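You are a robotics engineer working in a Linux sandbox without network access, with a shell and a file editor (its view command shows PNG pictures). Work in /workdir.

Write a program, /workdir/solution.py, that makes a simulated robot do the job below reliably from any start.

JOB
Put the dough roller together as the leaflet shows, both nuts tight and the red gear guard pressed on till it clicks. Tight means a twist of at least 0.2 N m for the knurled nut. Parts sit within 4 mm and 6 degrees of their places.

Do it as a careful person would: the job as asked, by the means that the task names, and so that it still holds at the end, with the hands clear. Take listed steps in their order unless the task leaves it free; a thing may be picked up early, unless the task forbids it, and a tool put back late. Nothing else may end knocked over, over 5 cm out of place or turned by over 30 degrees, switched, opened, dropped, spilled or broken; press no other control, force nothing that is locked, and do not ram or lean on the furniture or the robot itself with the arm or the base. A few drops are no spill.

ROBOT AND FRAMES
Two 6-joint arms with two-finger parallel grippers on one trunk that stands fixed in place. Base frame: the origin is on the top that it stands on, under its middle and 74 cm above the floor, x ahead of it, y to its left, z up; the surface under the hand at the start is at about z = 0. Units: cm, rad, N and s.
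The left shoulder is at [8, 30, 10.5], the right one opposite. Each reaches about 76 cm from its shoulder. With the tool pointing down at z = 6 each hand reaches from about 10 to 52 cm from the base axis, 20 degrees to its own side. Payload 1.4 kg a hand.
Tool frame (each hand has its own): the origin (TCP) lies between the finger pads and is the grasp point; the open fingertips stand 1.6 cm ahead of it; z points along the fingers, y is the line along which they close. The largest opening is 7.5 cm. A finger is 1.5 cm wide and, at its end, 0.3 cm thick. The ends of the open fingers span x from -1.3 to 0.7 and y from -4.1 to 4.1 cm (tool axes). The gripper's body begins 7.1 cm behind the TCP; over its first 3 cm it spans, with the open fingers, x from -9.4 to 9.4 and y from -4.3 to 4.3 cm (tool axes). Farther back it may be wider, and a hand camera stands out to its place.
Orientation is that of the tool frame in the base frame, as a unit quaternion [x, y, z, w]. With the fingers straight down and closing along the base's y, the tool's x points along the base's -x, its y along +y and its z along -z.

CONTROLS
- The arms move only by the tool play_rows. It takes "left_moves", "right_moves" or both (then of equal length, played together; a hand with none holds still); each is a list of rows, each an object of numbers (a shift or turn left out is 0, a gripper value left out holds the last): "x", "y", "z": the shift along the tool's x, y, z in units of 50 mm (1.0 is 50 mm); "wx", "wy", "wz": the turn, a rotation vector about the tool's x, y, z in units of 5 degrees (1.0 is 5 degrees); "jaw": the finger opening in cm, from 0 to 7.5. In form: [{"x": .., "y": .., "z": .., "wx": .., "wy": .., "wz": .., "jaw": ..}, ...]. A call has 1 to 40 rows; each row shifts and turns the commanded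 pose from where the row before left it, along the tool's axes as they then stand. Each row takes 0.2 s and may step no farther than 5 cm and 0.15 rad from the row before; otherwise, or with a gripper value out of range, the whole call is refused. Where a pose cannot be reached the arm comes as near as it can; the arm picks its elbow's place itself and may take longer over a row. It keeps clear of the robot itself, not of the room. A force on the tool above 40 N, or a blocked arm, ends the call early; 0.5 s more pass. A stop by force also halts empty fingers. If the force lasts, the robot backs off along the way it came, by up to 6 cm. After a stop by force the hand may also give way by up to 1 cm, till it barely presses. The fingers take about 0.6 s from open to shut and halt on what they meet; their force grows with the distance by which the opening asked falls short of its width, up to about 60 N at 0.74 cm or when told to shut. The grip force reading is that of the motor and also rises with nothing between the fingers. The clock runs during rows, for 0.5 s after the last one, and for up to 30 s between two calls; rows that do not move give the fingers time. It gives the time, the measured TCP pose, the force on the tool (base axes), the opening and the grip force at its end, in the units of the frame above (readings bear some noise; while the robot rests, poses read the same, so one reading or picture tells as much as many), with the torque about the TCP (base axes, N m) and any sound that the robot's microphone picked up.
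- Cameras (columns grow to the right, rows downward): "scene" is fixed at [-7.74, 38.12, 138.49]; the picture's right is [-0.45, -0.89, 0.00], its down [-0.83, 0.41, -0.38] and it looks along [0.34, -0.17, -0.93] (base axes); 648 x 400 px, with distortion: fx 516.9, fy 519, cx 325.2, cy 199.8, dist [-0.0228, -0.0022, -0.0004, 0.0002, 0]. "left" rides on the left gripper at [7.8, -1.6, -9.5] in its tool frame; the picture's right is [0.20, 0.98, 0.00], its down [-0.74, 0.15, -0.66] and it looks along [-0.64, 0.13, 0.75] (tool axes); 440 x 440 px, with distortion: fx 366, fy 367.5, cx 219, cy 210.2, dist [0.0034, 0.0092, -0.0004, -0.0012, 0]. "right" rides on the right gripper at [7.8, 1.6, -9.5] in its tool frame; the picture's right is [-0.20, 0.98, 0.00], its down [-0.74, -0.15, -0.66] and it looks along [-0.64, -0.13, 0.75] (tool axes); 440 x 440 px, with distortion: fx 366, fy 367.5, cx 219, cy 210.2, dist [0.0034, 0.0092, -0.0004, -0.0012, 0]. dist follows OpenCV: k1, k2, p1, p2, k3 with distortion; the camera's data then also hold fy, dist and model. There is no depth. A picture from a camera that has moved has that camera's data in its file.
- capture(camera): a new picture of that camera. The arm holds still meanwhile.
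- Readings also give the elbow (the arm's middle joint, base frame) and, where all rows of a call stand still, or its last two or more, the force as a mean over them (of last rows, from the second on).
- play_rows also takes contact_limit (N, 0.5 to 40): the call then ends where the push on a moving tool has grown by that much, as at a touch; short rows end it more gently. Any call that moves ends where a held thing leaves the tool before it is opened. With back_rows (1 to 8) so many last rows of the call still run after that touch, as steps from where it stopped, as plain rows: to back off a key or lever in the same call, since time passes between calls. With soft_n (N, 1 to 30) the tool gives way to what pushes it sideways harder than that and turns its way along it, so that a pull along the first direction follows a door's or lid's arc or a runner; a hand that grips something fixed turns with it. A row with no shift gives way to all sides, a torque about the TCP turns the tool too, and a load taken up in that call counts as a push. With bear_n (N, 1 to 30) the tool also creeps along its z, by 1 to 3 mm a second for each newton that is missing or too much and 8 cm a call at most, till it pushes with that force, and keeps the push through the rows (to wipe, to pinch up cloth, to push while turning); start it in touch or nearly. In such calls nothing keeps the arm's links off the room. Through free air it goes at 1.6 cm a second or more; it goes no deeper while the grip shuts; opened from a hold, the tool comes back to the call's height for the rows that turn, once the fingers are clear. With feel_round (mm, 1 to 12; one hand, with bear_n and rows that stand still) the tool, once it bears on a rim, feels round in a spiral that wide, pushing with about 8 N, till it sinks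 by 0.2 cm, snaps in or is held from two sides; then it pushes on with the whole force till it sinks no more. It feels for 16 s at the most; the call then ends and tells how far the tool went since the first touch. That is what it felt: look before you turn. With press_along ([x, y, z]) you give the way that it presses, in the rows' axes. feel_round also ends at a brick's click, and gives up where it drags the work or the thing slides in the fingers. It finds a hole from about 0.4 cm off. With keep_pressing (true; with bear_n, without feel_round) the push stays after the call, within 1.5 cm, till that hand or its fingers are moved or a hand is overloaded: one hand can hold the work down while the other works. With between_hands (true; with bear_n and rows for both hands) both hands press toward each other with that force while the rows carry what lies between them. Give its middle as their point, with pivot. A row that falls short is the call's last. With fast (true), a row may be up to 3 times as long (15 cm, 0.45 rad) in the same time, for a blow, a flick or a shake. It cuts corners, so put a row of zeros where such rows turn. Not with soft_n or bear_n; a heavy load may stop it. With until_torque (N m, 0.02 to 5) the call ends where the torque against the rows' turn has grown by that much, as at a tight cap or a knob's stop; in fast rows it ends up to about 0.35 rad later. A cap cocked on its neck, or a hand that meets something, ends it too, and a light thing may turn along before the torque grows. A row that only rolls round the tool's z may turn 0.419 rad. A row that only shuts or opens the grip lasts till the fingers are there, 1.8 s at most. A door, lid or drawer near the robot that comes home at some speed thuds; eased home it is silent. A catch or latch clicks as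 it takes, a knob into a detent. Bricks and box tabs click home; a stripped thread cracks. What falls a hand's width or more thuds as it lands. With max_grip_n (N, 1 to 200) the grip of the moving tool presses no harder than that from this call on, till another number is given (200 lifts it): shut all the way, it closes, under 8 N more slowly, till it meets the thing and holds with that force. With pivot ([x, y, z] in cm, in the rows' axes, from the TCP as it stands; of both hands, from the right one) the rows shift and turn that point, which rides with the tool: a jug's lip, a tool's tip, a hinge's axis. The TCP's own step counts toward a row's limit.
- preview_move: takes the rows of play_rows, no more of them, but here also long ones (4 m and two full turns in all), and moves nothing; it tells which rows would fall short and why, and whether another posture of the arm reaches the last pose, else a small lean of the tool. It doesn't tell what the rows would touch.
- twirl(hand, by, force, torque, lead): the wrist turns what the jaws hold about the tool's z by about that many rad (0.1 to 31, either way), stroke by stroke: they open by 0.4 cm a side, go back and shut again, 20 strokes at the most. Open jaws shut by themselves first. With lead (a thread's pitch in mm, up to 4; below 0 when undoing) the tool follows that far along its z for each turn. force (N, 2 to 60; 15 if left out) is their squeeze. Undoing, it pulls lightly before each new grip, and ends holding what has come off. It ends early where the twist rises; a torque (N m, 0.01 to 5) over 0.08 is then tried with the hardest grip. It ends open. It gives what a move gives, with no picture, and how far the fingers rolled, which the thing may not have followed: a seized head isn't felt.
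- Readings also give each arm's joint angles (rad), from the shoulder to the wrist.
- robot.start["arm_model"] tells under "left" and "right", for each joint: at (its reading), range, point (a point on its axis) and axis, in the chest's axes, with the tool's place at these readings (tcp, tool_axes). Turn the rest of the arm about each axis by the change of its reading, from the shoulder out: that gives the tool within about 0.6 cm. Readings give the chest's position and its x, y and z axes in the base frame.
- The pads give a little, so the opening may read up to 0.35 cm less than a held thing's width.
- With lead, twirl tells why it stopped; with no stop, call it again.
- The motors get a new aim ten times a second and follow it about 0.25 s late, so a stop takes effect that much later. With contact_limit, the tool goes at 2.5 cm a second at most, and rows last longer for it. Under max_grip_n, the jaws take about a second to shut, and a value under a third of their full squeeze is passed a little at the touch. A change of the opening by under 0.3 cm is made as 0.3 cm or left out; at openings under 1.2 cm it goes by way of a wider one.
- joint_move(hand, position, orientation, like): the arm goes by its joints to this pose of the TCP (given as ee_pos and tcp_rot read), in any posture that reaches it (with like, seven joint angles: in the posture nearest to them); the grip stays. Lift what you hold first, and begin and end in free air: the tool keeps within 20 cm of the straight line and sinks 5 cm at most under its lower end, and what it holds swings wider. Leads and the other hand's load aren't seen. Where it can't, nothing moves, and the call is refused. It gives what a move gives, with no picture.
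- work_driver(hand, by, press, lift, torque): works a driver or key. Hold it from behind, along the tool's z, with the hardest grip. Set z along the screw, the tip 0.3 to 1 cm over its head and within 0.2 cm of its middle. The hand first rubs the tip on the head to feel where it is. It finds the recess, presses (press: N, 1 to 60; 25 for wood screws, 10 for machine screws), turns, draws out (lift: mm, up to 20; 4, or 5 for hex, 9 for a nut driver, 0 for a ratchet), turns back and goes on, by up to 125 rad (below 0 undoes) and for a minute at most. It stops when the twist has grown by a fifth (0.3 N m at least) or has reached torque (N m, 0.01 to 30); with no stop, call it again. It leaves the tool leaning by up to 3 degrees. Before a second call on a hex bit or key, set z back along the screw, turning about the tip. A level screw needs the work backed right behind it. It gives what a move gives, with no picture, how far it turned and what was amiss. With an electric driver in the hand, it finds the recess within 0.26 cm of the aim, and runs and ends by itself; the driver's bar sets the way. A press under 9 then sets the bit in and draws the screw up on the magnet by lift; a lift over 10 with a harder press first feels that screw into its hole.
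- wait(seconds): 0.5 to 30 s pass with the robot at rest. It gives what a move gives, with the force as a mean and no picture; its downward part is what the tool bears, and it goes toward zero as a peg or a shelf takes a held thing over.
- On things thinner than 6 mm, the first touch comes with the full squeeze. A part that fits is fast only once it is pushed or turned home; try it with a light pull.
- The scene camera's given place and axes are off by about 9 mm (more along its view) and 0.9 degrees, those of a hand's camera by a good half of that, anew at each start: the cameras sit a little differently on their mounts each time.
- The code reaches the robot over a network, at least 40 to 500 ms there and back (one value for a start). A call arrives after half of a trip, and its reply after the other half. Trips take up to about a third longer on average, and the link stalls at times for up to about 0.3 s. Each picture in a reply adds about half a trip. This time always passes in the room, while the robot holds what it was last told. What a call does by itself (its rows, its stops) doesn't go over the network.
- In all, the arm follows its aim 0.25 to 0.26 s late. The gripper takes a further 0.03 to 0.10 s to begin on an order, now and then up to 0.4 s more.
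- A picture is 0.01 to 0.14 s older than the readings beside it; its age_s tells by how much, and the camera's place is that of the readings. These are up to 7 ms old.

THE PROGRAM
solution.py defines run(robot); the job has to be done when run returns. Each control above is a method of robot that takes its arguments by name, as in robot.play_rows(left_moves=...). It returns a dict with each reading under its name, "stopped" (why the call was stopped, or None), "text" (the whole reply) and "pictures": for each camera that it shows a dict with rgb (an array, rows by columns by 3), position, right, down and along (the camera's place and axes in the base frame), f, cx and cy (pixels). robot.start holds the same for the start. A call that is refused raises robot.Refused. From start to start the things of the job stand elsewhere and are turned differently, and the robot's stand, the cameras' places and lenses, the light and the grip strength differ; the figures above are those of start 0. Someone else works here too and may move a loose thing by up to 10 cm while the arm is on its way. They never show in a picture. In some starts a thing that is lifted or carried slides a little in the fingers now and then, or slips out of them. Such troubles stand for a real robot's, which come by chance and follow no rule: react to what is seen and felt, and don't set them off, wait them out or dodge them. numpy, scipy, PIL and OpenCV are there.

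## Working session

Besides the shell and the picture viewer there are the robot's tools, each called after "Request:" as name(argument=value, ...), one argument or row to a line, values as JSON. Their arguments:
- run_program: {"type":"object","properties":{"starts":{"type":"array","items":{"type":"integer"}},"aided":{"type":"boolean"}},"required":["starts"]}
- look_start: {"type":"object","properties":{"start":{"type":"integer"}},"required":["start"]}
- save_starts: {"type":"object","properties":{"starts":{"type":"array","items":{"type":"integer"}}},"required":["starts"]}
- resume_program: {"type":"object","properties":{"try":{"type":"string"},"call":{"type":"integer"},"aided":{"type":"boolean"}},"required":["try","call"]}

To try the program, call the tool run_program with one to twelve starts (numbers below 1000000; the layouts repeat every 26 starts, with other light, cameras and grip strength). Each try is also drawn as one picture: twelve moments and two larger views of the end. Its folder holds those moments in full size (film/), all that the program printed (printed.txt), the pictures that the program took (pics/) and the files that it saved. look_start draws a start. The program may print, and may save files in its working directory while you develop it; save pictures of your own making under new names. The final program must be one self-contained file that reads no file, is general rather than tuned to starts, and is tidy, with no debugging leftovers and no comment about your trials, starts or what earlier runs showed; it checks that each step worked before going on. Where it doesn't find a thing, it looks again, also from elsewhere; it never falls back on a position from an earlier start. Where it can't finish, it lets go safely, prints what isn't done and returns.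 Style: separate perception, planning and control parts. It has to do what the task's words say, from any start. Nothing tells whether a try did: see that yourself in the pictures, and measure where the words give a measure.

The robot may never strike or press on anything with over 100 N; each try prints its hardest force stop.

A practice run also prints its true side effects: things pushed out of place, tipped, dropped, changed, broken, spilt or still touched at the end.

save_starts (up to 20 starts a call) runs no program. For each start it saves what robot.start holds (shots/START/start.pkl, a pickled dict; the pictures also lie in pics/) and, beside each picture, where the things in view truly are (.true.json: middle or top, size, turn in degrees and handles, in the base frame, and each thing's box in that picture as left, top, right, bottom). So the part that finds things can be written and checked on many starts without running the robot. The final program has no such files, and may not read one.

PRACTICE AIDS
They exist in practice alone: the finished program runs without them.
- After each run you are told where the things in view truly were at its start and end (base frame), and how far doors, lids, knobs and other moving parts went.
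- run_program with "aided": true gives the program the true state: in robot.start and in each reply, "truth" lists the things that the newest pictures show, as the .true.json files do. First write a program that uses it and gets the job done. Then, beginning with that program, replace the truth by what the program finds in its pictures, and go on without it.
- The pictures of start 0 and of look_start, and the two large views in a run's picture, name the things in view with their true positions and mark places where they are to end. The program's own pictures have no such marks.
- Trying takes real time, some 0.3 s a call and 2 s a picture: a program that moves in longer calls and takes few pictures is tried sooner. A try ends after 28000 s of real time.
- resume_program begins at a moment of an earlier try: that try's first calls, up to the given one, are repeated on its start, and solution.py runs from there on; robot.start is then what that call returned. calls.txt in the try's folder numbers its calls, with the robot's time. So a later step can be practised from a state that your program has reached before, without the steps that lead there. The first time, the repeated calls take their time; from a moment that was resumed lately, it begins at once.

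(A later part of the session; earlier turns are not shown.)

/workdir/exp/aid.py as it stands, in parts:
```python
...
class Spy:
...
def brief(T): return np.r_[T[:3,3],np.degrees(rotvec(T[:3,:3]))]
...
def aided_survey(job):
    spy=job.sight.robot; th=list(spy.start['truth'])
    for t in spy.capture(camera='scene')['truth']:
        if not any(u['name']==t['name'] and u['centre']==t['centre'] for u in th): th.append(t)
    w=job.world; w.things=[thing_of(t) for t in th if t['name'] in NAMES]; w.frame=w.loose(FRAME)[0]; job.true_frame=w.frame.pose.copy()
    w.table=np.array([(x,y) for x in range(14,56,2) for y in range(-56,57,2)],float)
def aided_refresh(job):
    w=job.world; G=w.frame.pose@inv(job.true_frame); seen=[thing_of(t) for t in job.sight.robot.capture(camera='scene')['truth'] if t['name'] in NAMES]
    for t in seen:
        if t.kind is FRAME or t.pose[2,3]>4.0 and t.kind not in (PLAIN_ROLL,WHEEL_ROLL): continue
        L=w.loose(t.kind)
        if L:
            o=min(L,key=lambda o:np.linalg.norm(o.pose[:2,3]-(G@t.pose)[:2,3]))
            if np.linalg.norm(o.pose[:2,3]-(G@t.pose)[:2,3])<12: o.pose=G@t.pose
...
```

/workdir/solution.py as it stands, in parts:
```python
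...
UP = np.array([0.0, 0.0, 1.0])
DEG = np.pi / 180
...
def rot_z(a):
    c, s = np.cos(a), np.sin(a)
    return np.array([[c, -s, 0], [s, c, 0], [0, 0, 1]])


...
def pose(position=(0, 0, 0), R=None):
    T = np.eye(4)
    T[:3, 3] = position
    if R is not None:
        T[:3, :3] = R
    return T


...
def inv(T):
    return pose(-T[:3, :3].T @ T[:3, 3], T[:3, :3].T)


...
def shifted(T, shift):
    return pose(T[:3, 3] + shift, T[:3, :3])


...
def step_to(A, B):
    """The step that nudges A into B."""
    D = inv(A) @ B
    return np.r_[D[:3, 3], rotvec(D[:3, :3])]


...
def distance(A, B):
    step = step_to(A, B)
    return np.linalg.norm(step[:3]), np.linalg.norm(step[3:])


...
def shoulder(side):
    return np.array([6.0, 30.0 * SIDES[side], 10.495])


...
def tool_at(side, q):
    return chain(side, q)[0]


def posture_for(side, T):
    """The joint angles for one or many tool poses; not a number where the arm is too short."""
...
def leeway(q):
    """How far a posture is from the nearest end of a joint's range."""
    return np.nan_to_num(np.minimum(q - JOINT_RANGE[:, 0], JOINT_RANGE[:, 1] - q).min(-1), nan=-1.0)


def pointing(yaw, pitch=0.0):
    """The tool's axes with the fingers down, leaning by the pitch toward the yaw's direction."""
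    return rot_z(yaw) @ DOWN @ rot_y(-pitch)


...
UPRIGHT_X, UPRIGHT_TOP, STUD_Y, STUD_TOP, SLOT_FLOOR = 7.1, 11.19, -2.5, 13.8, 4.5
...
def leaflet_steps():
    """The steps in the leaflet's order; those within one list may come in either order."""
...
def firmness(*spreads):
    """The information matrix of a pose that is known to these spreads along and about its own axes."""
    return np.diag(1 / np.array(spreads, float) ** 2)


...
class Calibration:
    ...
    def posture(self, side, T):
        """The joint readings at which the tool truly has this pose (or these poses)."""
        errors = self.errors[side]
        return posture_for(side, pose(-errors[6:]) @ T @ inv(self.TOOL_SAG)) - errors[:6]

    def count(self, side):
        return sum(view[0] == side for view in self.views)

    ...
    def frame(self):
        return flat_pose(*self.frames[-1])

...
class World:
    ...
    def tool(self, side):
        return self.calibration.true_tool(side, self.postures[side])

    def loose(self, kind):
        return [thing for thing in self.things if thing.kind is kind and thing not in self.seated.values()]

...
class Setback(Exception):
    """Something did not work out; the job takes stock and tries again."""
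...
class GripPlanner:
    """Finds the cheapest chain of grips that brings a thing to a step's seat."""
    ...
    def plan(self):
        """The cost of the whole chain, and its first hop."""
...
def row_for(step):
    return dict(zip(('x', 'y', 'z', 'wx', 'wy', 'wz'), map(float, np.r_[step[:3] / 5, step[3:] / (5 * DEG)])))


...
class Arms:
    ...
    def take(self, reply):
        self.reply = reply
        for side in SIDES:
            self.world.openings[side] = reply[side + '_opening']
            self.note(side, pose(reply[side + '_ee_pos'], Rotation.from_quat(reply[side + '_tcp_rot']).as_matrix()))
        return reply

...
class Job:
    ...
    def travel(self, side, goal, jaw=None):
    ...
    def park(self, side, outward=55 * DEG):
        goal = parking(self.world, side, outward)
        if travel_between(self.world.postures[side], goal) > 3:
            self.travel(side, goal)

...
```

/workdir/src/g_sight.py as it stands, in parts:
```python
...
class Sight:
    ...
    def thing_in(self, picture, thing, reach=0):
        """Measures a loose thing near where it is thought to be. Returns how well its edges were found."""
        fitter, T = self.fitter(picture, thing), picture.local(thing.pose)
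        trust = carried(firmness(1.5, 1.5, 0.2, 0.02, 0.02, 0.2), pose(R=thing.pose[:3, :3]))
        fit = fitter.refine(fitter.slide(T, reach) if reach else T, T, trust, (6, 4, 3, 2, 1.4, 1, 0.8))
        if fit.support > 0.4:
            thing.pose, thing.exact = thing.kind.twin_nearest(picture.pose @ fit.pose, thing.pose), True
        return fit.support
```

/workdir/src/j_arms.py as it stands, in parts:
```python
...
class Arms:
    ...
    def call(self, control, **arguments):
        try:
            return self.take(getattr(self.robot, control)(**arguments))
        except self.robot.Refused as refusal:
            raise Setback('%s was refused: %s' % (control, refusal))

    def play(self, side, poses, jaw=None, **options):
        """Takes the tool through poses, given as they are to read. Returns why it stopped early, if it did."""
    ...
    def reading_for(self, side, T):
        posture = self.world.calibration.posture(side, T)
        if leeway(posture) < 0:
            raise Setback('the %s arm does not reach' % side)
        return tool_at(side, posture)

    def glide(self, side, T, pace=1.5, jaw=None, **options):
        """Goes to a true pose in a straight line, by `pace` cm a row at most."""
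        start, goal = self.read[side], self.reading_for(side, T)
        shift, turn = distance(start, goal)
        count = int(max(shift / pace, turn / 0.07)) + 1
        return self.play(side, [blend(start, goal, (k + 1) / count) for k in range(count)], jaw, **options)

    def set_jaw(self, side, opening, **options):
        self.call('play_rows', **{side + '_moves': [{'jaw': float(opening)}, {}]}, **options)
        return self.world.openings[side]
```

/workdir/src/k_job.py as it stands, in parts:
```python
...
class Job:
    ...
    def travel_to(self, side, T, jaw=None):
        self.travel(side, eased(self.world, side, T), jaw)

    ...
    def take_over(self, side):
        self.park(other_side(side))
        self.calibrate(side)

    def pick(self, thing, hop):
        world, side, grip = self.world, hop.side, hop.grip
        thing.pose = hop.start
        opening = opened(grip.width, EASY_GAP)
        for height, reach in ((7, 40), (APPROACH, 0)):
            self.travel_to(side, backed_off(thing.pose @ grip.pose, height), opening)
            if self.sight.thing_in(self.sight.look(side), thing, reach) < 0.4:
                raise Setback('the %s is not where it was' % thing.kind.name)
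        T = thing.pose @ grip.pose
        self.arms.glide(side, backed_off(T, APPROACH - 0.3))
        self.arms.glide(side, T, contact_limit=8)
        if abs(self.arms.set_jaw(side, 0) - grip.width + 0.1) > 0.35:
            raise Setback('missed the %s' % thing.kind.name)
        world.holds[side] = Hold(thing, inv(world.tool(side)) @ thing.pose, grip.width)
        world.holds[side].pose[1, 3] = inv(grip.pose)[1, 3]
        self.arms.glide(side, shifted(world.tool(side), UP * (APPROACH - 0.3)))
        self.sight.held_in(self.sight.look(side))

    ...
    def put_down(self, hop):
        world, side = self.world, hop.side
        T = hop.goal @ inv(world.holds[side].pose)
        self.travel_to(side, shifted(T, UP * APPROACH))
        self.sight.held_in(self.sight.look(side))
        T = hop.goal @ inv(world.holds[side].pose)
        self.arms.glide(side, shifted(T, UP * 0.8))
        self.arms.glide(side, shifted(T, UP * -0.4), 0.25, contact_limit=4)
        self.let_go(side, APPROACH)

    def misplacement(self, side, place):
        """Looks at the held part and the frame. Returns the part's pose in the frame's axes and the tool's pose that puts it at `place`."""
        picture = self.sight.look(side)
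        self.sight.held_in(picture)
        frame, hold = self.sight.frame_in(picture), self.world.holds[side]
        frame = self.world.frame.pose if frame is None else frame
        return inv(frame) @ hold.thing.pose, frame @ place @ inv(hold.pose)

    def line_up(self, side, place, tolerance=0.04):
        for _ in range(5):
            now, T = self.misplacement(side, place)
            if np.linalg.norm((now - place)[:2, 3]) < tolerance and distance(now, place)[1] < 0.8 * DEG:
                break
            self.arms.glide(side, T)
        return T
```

View /workdir/runs/012_start1/film.png

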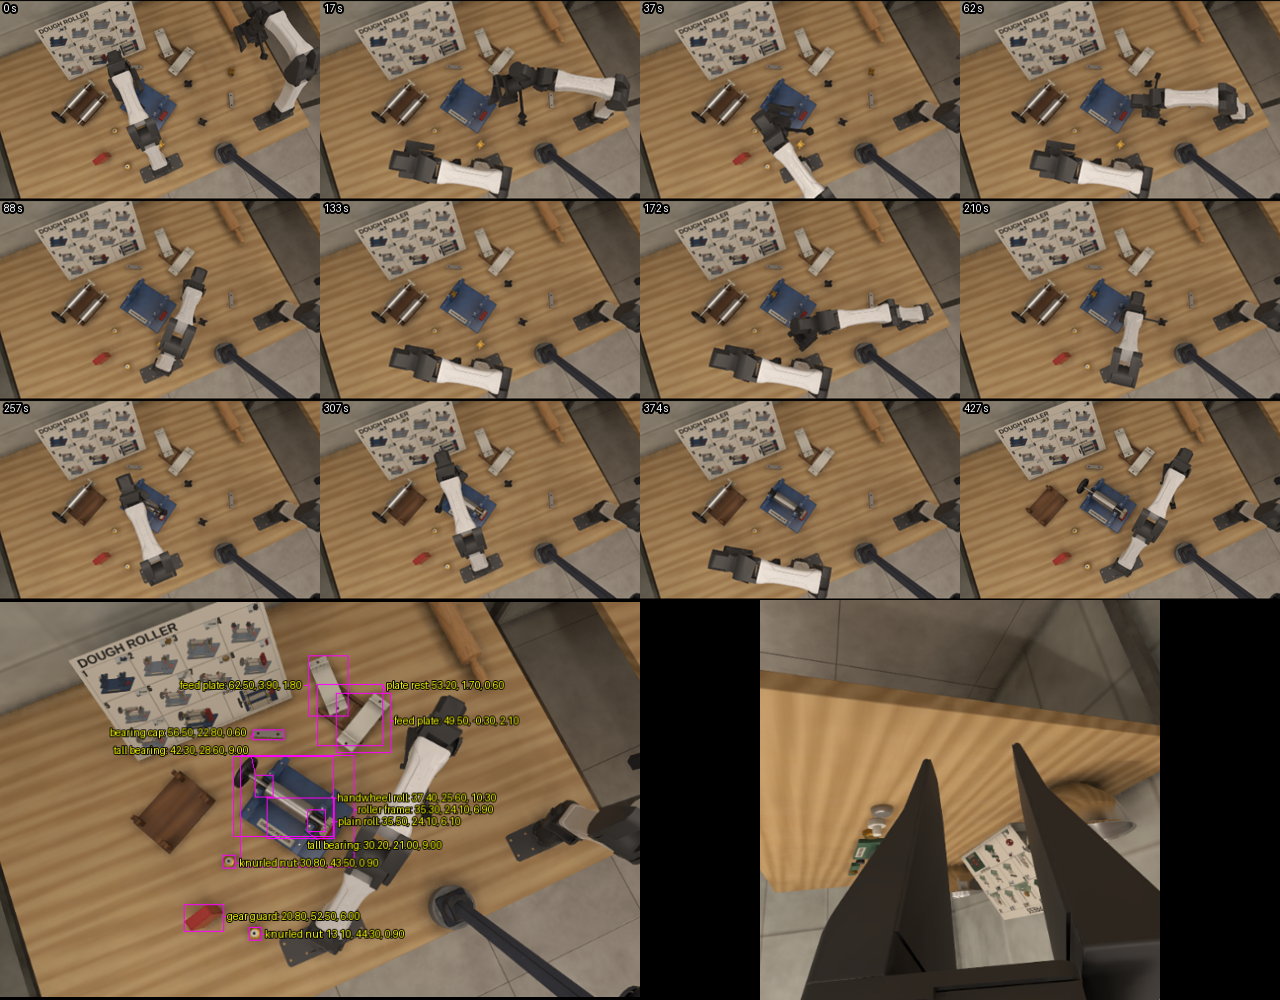

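```bash
cd /workdir; grep -h "feel_round" runs/012_start*/printed.txt | cut -c1-420; cat > exp/e9.py <<'E'
def run(robot):
    spy=Spy(robot); job=Job(spy); w=job.world; A=job.arms; rng=np.random.default_rng(0)
    aided_survey(job); side='left'; job.park('right'); job.park('left')
    base=w.frame.pose[:3,3]; a=np.arctan2(base[1]-30,base[0]-6)
    T0=pose([6+30*np.cos(a),30+30*np.sin(a),19],pointing(a,20*DEG)@rot_z(.5)); job.travel(side,posture_for(side,T0))
    cmd=[A.read[side]]; q0=posture_for(side,cmd[0])
    def go(poses,**k):
        rows=[row_for(step_to(a,b)) for a,b in zip(cmd+poses,poses)]; A.take(robot.play_rows(left_moves=rows,**k)); cmd[0]=poses[-1]
        return np.r_[(A.read[side][:3,3]-cmd[0][:3,3])@rot_z(a),np.degrees(posture_for(side,A.read[side])-posture_for(side,cmd[0]))]
    def J(T,dq): return tool_at(side,posture_for(side,T)+np.array(dq)*DEG)
    V={'direct':lambda T:[T],'still':lambda T:[T]*8,
       'dither':lambda T:[J(T,np.array([1,-1,1,1,1,1])*s) for s in (1.5,-1.2,1.0,-.8,.65,-.5,.4,-.3,.2,-.1,0)],
       'dither2':lambda T:[J(T,np.array([1,-1,1,2,2,2])*s) for s in (1.,1.,-.7,-.7,.5,.5,-.3,-.3,.15,.15,0)],
       'above':lambda T:[shifted(T,UP*h) for h in (.8,.8,.6,.4,.2,0)],
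       'above+':lambda T:[J(shifted(T,UP*.8),[1,0,0,0,1,1])]*2+[shifted(T,UP*h) for h in (.8,.8,.6,.4,.2,0)],
       'slow':lambda T:[shifted(T,UP*h) for h in [1.2,1.2]+list(np.arange(1.2,-.01,-.1))]}
    for name,f in V.items():
        E=np.array([go(f(shifted(T0,np.r_[rng.uniform(-.15,.15,2),0]))) for _ in range(14)])[2:]
        print(name.ljust(8),'mean',E.mean(0),'sd',E.std(0).round(3))
    for k in range(3):
        go(V['above+'](T0)); print(np.array([go([shifted(cmd[0],-UP*.15),shifted(cmd[0],-UP*.3)]) for _ in range(5)])); go([T0])
    go([shifted(T0,[.3,.3,0])])
    for k in range(6): print(go([cmd[0]]*3))
E
cat src/*.py exp/aid.py exp/e9.py > solution.py
```

```text
  #64 play_rows {'bear_n': 8, 'feel_round': 3, 'press_along': [0.2085217049936582, 0.01614662129189339, 0.9778844436677545]}  [42.19, 28.51, 12.96] F [-0.5, 0.5, 7.2] M [0.18, -0.04, 0.04] o 2.35 {'the left tool went since the first touch': [-0.06, -0.01, -0.07]}
  #183 play_rows {'bear_n': 8, 'feel_round': 3, 'press_along': [0.18750970994438365, -0.014670595327888114, 0.9821531867836597]} STOP:stopped in row 3 (left hand): it sank and bears again, or is held from two sides; the commanded pose is now the measured one [42.63, 28.4, 10.5] F [0.0, 0.4, -0.5] M [-0.04, 0.07, -0.01] o 2.35 {'the left tool went since the first touch': [0.38, -0.05, -4.24]}
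  #128 play_rows {'bear_n': 8, 'feel_round': 3, 'press_along': [0.23919859342059313, -0.005072208158644852, 0.9709574169910877]} STOP:stopped in row 3 (left hand): it sank and bears again, or is held from two sides; the commanded pose is now the measured one [33.64, 42.21, 10.88] F [2.4, 1.3, 1.2] M [0.0, 0.05, -0.08] o 2.32 {'the left tool went since the first touch': [0.22, 0.14, -4.25]}
```

Request:
run_program(
  starts=[1,13],
  aided=true,
)

```text
start 1: the program ran to its end; ended at 267 s after 130 calls; force stops 0; side effects: none; picture: runs/013_start1/film.png
truly, at the start (base frame, cm): roller frame middle [35.3, 24.1, 6.9], turned -148.0 degrees; short bearing middle [34.5, -21.0, 1.2], turned -126.0 degrees; tall bearing middle [17.6, 3.5, 2.1], turned 130.0 degrees; bearing cap middle [21.5, -14.3, 0.6], turned -113.0 degrees; short bearing middle [16.0, 26.2, 1.2], turned 20.0 degrees; tall bearing middle [37.4, 1.7, 2.1], turned 155.0 degrees; bearing cap middle [56.5, 22.8, 0.6], turned 153.0 degrees; plain roll middle [44.3, 49.0, 4.6], turned -64.0 degrees; handwheel roll middle [51.4, 55.0, 4.6], turned -64.0 degrees; feed plate middle [49.5, -0.3, 2.1], turned -62.0 degrees; feed plate middle [62.5, 3.9, 1.8], turned -3.0 degrees; knurled nut middle [30.8, 43.5, 0.9], turned -49.0 degrees; knurled nut middle [13.1, 44.3, 0.9], turned -159.0 degrees; gear guard middle [20.8, 52.5, 6.0], turned -166.0 degrees; roll rest middle [48.0, 52.0, 2.4], turned -64.0 degrees; rolling pin middle [66.6, -33.0, 2.8], turned 0.0 degrees
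truly, at the end (base frame, cm): roller frame middle [35.3, 24.1, 6.9], turned -148.0 degrees; short bearing middle [34.5, -21.0, 1.2], turned -126.0 degrees; tall bearing middle [17.6, 3.5, 2.1], turned 130.0 degrees; bearing cap middle [21.5, -14.3, 0.6], turned -113.0 degrees; tall bearing middle [37.4, 1.7, 2.1], turned 155.0 degrees; bearing cap middle [56.5, 22.8, 0.6], turned 153.0 degrees; plain roll middle [44.3, 49.0, 4.6], turned -64.0 degrees; handwheel roll middle [51.4, 55.0, 4.6], turned -64.0 degrees; feed plate middle [49.5, -0.3, 2.1], turned -62.0 degrees; feed plate middle [62.5, 3.9, 1.8], turned -3.0 degrees; knurled nut middle [30.8, 43.5, 0.9], turned -49.0 degrees; knurled nut middle [13.1, 44.3, 0.9], turned -159.0 degrees; gear guard middle [20.8, 52.5, 6.0], turned -166.0 degrees; roll rest middle [48.0, 52.0, 2.4], turned -64.0 degrees; plate rest middle [53.2, 1.7, 0.6], turned -62.0 degrees; leaflet middle [72.9, 34.4, 13.3], turned -90.0 degrees
direct   mean [ 0.1  -0.08 -0.06  0.34  0.08  0.11 -0.29  0.36  0.03] sd [0.07 0.05 0.02 0.11 0.14 0.13 0.05 0.06 0.09]
still    mean [ 0.16 -0.01  0.    0.22  0.13 -0.05 -0.26  0.33 -0.28] sd [0.08 0.04 0.06 0.11 0.22 0.23 0.06 0.1  0.15]
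dither   mean [ 0.29 -0.   -0.03  0.19  0.39 -0.22 -0.38  0.35 -0.27] sd [0.09 0.04 0.04 0.11 0.17 0.18 0.16 0.11 0.1 ]
dither2  mean [ 0.35  0.06 -0.09  0.09  0.55 -0.25 -0.42  0.39 -0.3 ] sd [0.04 0.09 0.05 0.21 0.15 0.25 0.16 0.2  0.17]
above    mean [ 0.36  0.18 -0.1  -0.03  0.72 -0.41 -0.27  0.57 -0.4 ] sd [0.05 0.06 0.08 0.18 0.15 0.2  0.1  0.17 0.18]
above+   mean [ 0.48  0.3  -0.2  -0.29  0.93 -0.39 -0.49  0.47 -0.61] sd [0.06 0.04 0.06 0.14 0.18 0.25 0.18 0.17 0.2 ]
slow     mean [ 0.21  0.01  0.01  0.22  0.66 -0.65  0.24  0.45 -0.21] sd [0.13 0.16 0.15 0.29 0.19 0.27 0.37 0.05 0.29]
[[ 0.02 -0.22  0.19  0.85  0.36 -0.76  0.63  0.88  0.36]
 [ 0.05 -0.2   0.2   0.74  0.45 -0.88  0.68  0.75  0.41]
 [ 0.08 -0.17  0.28  0.74  0.51 -1.12  0.84  0.86  0.39]
 [-0.05 -0.18  0.19  0.73  0.41 -0.86  0.92  0.76  0.4 ]
 [ 0.   -0.14  0.21  0.69  0.3  -0.75  0.68  0.85  0.35]]
[[ 0.05 -0.11  0.23  0.62  0.3  -0.78  0.58  0.81  0.25]
 [-0.01 -0.1   0.25  0.61  0.19 -0.72  0.63  0.81  0.23]
 [-0.02  0.01  0.2   0.47  0.22 -0.63  0.63  0.88  0.12]
 [ 0.02  0.02  0.19  0.41  0.18 -0.55  0.45  0.87  0.13]
 [-0.04 -0.01  0.2   0.43  0.18 -0.61  0.65  0.76  0.1 ]]
[[ 0.   -0.03  0.12  0.32  0.15 -0.4   0.36  0.48  0.  ]
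 [ 0.06 -0.04  0.2   0.33  0.32 -0.75  0.54  0.49  0.01]
 [ 0.03 -0.04  0.2   0.35  0.25 -0.68  0.54  0.49  0.03]
 [-0.1  -0.05  0.24  0.38 -0.02 -0.52  0.65  0.5   0.05]
 [-0.07  0.05  0.21  0.25  0.12 -0.58  0.69  0.58 -0.05]]
[-0.06  0.07  0.18  0.23 -0.41  0.1  -0.06  0.63 -0.12]
[-0.06  0.08  0.18  0.21 -0.41  0.1  -0.06  0.62 -0.14]
[-0.06  0.08  0.18  0.21 -0.41  0.1  -0.06  0.62 -0.14]
[-0.06  0.08  0.18  0.21 -0.41  0.1  -0.06  0.62 -0.14]
[-0.05  0.08  0.19  0.21 -0.39  0.06 -0.04  0.62 -0.14]
[-0.05  0.08  0.19  0.21 -0.39  0.06 -0.04  0.62 -0.14]

start 13: the program ran to its end; ended at 306 s after 130 calls; force stops 0; side effects: none; picture: runs/013_start13/film.png
truly, at the start (base frame, cm): roller frame middle [33.6, 33.8, 6.9], turned -90.0 degrees; short bearing middle [50.5, 36.9, 1.2], turned 30.0 degrees; bearing cap middle [9.3, 11.9, 0.6], turned -41.0 degrees; short bearing middle [17.1, 36.2, 1.2], turned -150.0 degrees; tall bearing middle [29.5, 7.3, 2.1], turned 95.0 degrees; bearing cap middle [27.4, -14.0, 0.6], turned 38.0 degrees; plain roll middle [37.1, 65.9, 4.6], turned -96.0 degrees; handwheel roll middle [46.3, 67.1, 4.6], turned -96.0 degrees; feed plate middle [43.4, 1.9, 0.9], turned -71.0 degrees; feed plate middle [55.9, 24.9, 0.9], turned 36.0 degrees; knurled nut middle [13.0, 51.6, 0.9], turned 141.0 degrees; knurled nut middle [53.5, 43.6, 0.9], turned 76.0 degrees; gear guard middle [24.6, 58.2, 6.0], turned -1.0 degrees; plate rest middle [52.7, 9.1, 0.6], turned -101.0 degrees; rolling pin middle [66.6, -23.0, 2.8], turned 0.0 degrees; leaflet middle [76.4, 33.6, 13.3], turned -87.0 degrees
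truly, at the end (base frame, cm): roller frame middle [33.6, 33.8, 6.9], turned -90.0 degrees; short bearing middle [50.5, 36.9, 1.2], turned 30.0 degrees; tall bearing middle [28.9, 17.7, 2.1], turned 69.0 degrees; bearing cap middle [9.3, 11.9, 0.6], turned -41.0 degrees; short bearing middle [17.1, 36.2, 1.2], turned -150.0 degrees; tall bearing middle [29.5, 7.3, 2.1], turned 95.0 degrees; bearing cap middle [27.4, -14.0, 0.6], turned 38.0 degrees; plain roll middle [37.1, 65.9, 4.6], turned -96.0 degrees; handwheel roll middle [46.3, 67.1, 4.6], turned -96.0 degrees; feed plate middle [43.4, 1.9, 0.9], turned -71.0 degrees; feed plate middle [55.9, 24.9, 0.9], turned 36.0 degrees; knurled nut middle [13.0, 51.6, 0.9], turned 141.0 degrees; knurled nut middle [53.5, 43.6, 0.9], turned 76.0 degrees; gear guard middle [24.6, 58.2, 6.0], turned -1.0 degrees; roll rest middle [41.8, 66.4, 2.4], turned -96.0 degrees; plate rest middle [52.7, 9.1, 0.6], turned -101.0 degrees
direct   mean [ 0.16 -0.07  0.04  0.16  0.12 -0.16 -0.2  -0.02 -0.46] sd [0.07 0.08 0.02 0.16 0.17 0.18 0.07 0.08 0.18]
still    mean [ 0.28 -0.05  0.01  0.13  0.4  -0.37 -0.2   0.02 -0.52] sd [0.06 0.05 0.03 0.11 0.13 0.1  0.08 0.09 0.15]
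dither   mean [ 0.41  0.09 -0.07 -0.09  0.55 -0.28 -0.52  0.11 -0.63] sd [0.1  0.05 0.04 0.12 0.23 0.23 0.18 0.09 0.1 ]
dither2  mean [ 0.54  0.14 -0.05 -0.12  0.83 -0.59 -0.49  0.22 -0.69] sd [0.07 0.07 0.06 0.17 0.15 0.19 0.11 0.11 0.11]
above    mean [ 0.49  0.22 -0.08 -0.22  0.92 -0.65 -0.29  0.33 -0.7 ] sd [0.05 0.04 0.06 0.09 0.15 0.1  0.09 0.09 0.1 ]
above+   mean [ 0.63  0.36 -0.22 -0.51  1.25 -0.66 -0.5   0.21 -1.01] sd [0.04 0.04 0.05 0.12 0.17 0.23 0.18 0.14 0.12]
slow     mean [ 0.37  0.1   0.03  0.04  0.82 -0.82  0.06  0.4  -0.47] sd [0.12 0.17 0.12 0.3  0.12 0.28 0.42 0.05 0.25]
[[ 0.05 -0.15  0.19  0.57  0.4  -0.82  0.64  0.53  0.06]
 [ 0.16 -0.17  0.24  0.59  0.66 -1.18  0.74  0.54  0.08]
 [ 0.08 -0.18  0.15  0.61  0.43 -0.76  0.54  0.54  0.1 ]
 [ 0.12 -0.11  0.09  0.55  0.45 -0.61  0.35  0.61 -0.09]
 [ 0.15 -0.11  0.08  0.53  0.51 -0.64  0.32  0.61 -0.1 ]]
[[ 0.16 -0.07  0.25  0.4   0.74 -1.31  0.89  0.48 -0.21]
 [ 0.13 -0.07  0.23  0.42  0.66 -1.17  0.84  0.49 -0.19]
 [ 0.2  -0.07  0.23  0.37  0.71 -1.21  0.71  0.46 -0.12]
 [ 0.2  -0.07  0.24  0.37  0.71 -1.23  0.73  0.46 -0.12]
 [ 0.16 -0.08  0.24  0.42  0.71 -1.24  0.85  0.49 -0.19]]
[[ 0.07 -0.02  0.21  0.35  0.29 -0.72  0.51  0.53 -0.16]
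 [ 0.13  0.04  0.19  0.27  0.24 -0.6   0.26  0.58 -0.27]
 [ 0.14  0.01  0.22  0.31  0.31 -0.73  0.36  0.6  -0.21]
 [ 0.12  0.04  0.14  0.26  0.21 -0.45  0.17  0.58 -0.26]
 [ 0.13  0.14  0.23  0.06  0.24 -0.69  0.37  0.51 -0.45]]
[ 0.11  0.12  0.2   0.13 -0.36  0.08 -0.42  0.62 -0.31]
[ 0.12  0.12  0.2   0.14 -0.34  0.05 -0.42  0.62 -0.31]
[ 0.12  0.12  0.21  0.14 -0.33  0.03 -0.4   0.62 -0.31]
[ 0.13  0.13  0.21  0.12 -0.33  0.02 -0.4   0.61 -0.32]
[ 0.13  0.13  0.21  0.12 -0.33  0.02 -0.4   0.61 -0.32]
[ 0.13  0.13  0.22  0.12 -0.32 -0.01 -0.38  0.61 -0.32]
```

```bash
cd /workdir; python - <<'E'
s=open('/workdir/src/j_arms.py').read()
s=s.replace('''    def set_jaw(''','''    def feel_to(self, side, T, limit, pace=0.5):
        """Glides until something stops the tool. The joints' friction can feign a touch, so it tries again while it gets on."""
        for attempt in range(5):
            before = self.world.tool(side)
            if not self.glide(side, T, pace, contact_limit=limit):
                return True
            if attempt and distance(before, self.world.tool(side))[0] < 0.2:
                break
        return False

    def set_jaw(''')
s=s.replace('''        posture = self.world.calibration.posture(side, T)
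        if leeway(posture) < 0:
            raise Setback('the %s arm does not reach' % side)
        return tool_at(side, posture)
''','''        posture = self.world.calibration.posture(side, T)
        if leeway(posture) < -0.04:
            raise Setback('the %s arm does not reach' % side)
        return tool_at(side, posture)
''')
open('/workdir/src/j_arms.py','w').write(s)
s=open('/workdir/src/k_job.py').read()
s=s.replace("self.arms.glide(side, T, contact_limit=8)","self.arms.feel_to(side, T, 12)")
s=s.replace("self.arms.glide(side, shifted(T, UP * -0.4), 0.25, contact_limit=4)","self.arms.feel_to(side, shifted(T, UP * -0.5), 6, 0.25)")
s=s.replace("def line_up(self, side, place, tolerance=0.04):\n        for _ in range(5):","def line_up(self, side, place, tolerance=0.12):\n        for _ in range(4):")
open('/workdir/src/k_job.py','w').write(s)
s=open('/workdir/src/g_sight.py').read()
s=s.replace("firmness(1.5, 1.5, 0.2, 0.02, 0.02, 0.2)","firmness(1.5, 1.5, 0.4, 0.02, 0.02, 0.2)")
open('/workdir/src/g_sight.py','w').write(s)
s=open('/workdir/exp/aid.py').read()
s+='''
def fetch(job,st):
    w=job.world; spy=job.sight.robot
    for attempt in range(10):
        try:
            job.park('left'); job.park('right'); aided_refresh(job)
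            c,hop,th=min(((*GripPlanner(w,th,st).plan(),th) for th in w.loose(st.kind)),key=lambda x:x[0])
            side=hop.side; print('==',st.kind.name,side,round(c,1),hop.final,brief(hop.grip.pose),'#',spy.n)
            if w.calibration.count(side)<3: job.take_over(side); continue
            job.pick(th,hop)
            if not hop.final: job.put_down(hop); continue
            seat=inv(w.frame.pose)@hop.goal
            job.travel_to(side,w.frame.pose@shifted(seat,st.way[0]+UP*0.3)@inv(w.holds[side].pose))
            return side,th,seat
        except Setback as e:
            print('setback',e); w.holds[side]=None; job.arms.set_jaw(side,5)
'''
open('/workdir/exp/aid.py','w').write(s)
E
cat > exp/e10.py <<'E'
def run(robot):
    spy=Spy(robot); job=Job(spy); w=job.world; A=job.arms; rng=np.random.default_rng(0); out=[]
    aided_survey(job); st=leaflet_steps()[0][0]; side,th,seat=fetch(job,st); gate=shifted(seat,st.gate); job.line_up(side,gate)
    def stir(T,radius,depth,turns_,n):
        k=np.arange(1,n+1)/n; r=radius*np.minimum(1,k*1.4)*np.minimum(1,(1-k)*8); a=2*np.pi*turns_*k
        A.play(side,[A.reading_for(side,shifted(T,[x,y,-z])) for x,y,z in zip(r*np.cos(a),r*np.sin(a),0.45+depth*np.minimum(1,0.3+k))])
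    def feel(T,mm,n):
        A.glide(side,shifted(T,-UP*0.4),0.2); A.call('play_rows',**{side+'_moves':[{}]*3},bear_n=n,feel_round=mm,press_along=list(map(float,-w.tool(side)[2,:3])))
    M={'feel6':lambda T:feel(T,6,4),'stir.35':lambda T:stir(T,.35,.7,5,40),'stir.55':lambda T:stir(T,.55,.7,5,40),'stir.45d':lambda T:stir(T,.45,1.1,5,40)}
    for trial in range(6):
        off=np.r_[rng.uniform(-.15,.15,2),0]
        for name,f in M.items():
            now,T=job.misplacement(side,gate); T=shifted(T,off); A.glide(side,T); f(T); F=A.reply[side+'_contact_force']; now,T=job.misplacement(side,gate)
            out.append((name,now[2,3]-UPRIGHT_TOP,np.degrees(distance(now,gate)[1]))); A.glide(side,T,1.0); A.glide(side,T,1.0)
    print('r',np.linalg.norm(w.tool(side)[:2,3]-shoulder(side)[:2]).round(),brief(w.holds[side].pose))
    for name in M: print(name.ljust(9),' '.join(f'{z:.2f}/{a:.1f}' for n,z,a in out if n==name))
    for k in range(30): print()
E
cat src/*.py exp/aid.py exp/e10.py > solution.py
```

```text
(no output)
```

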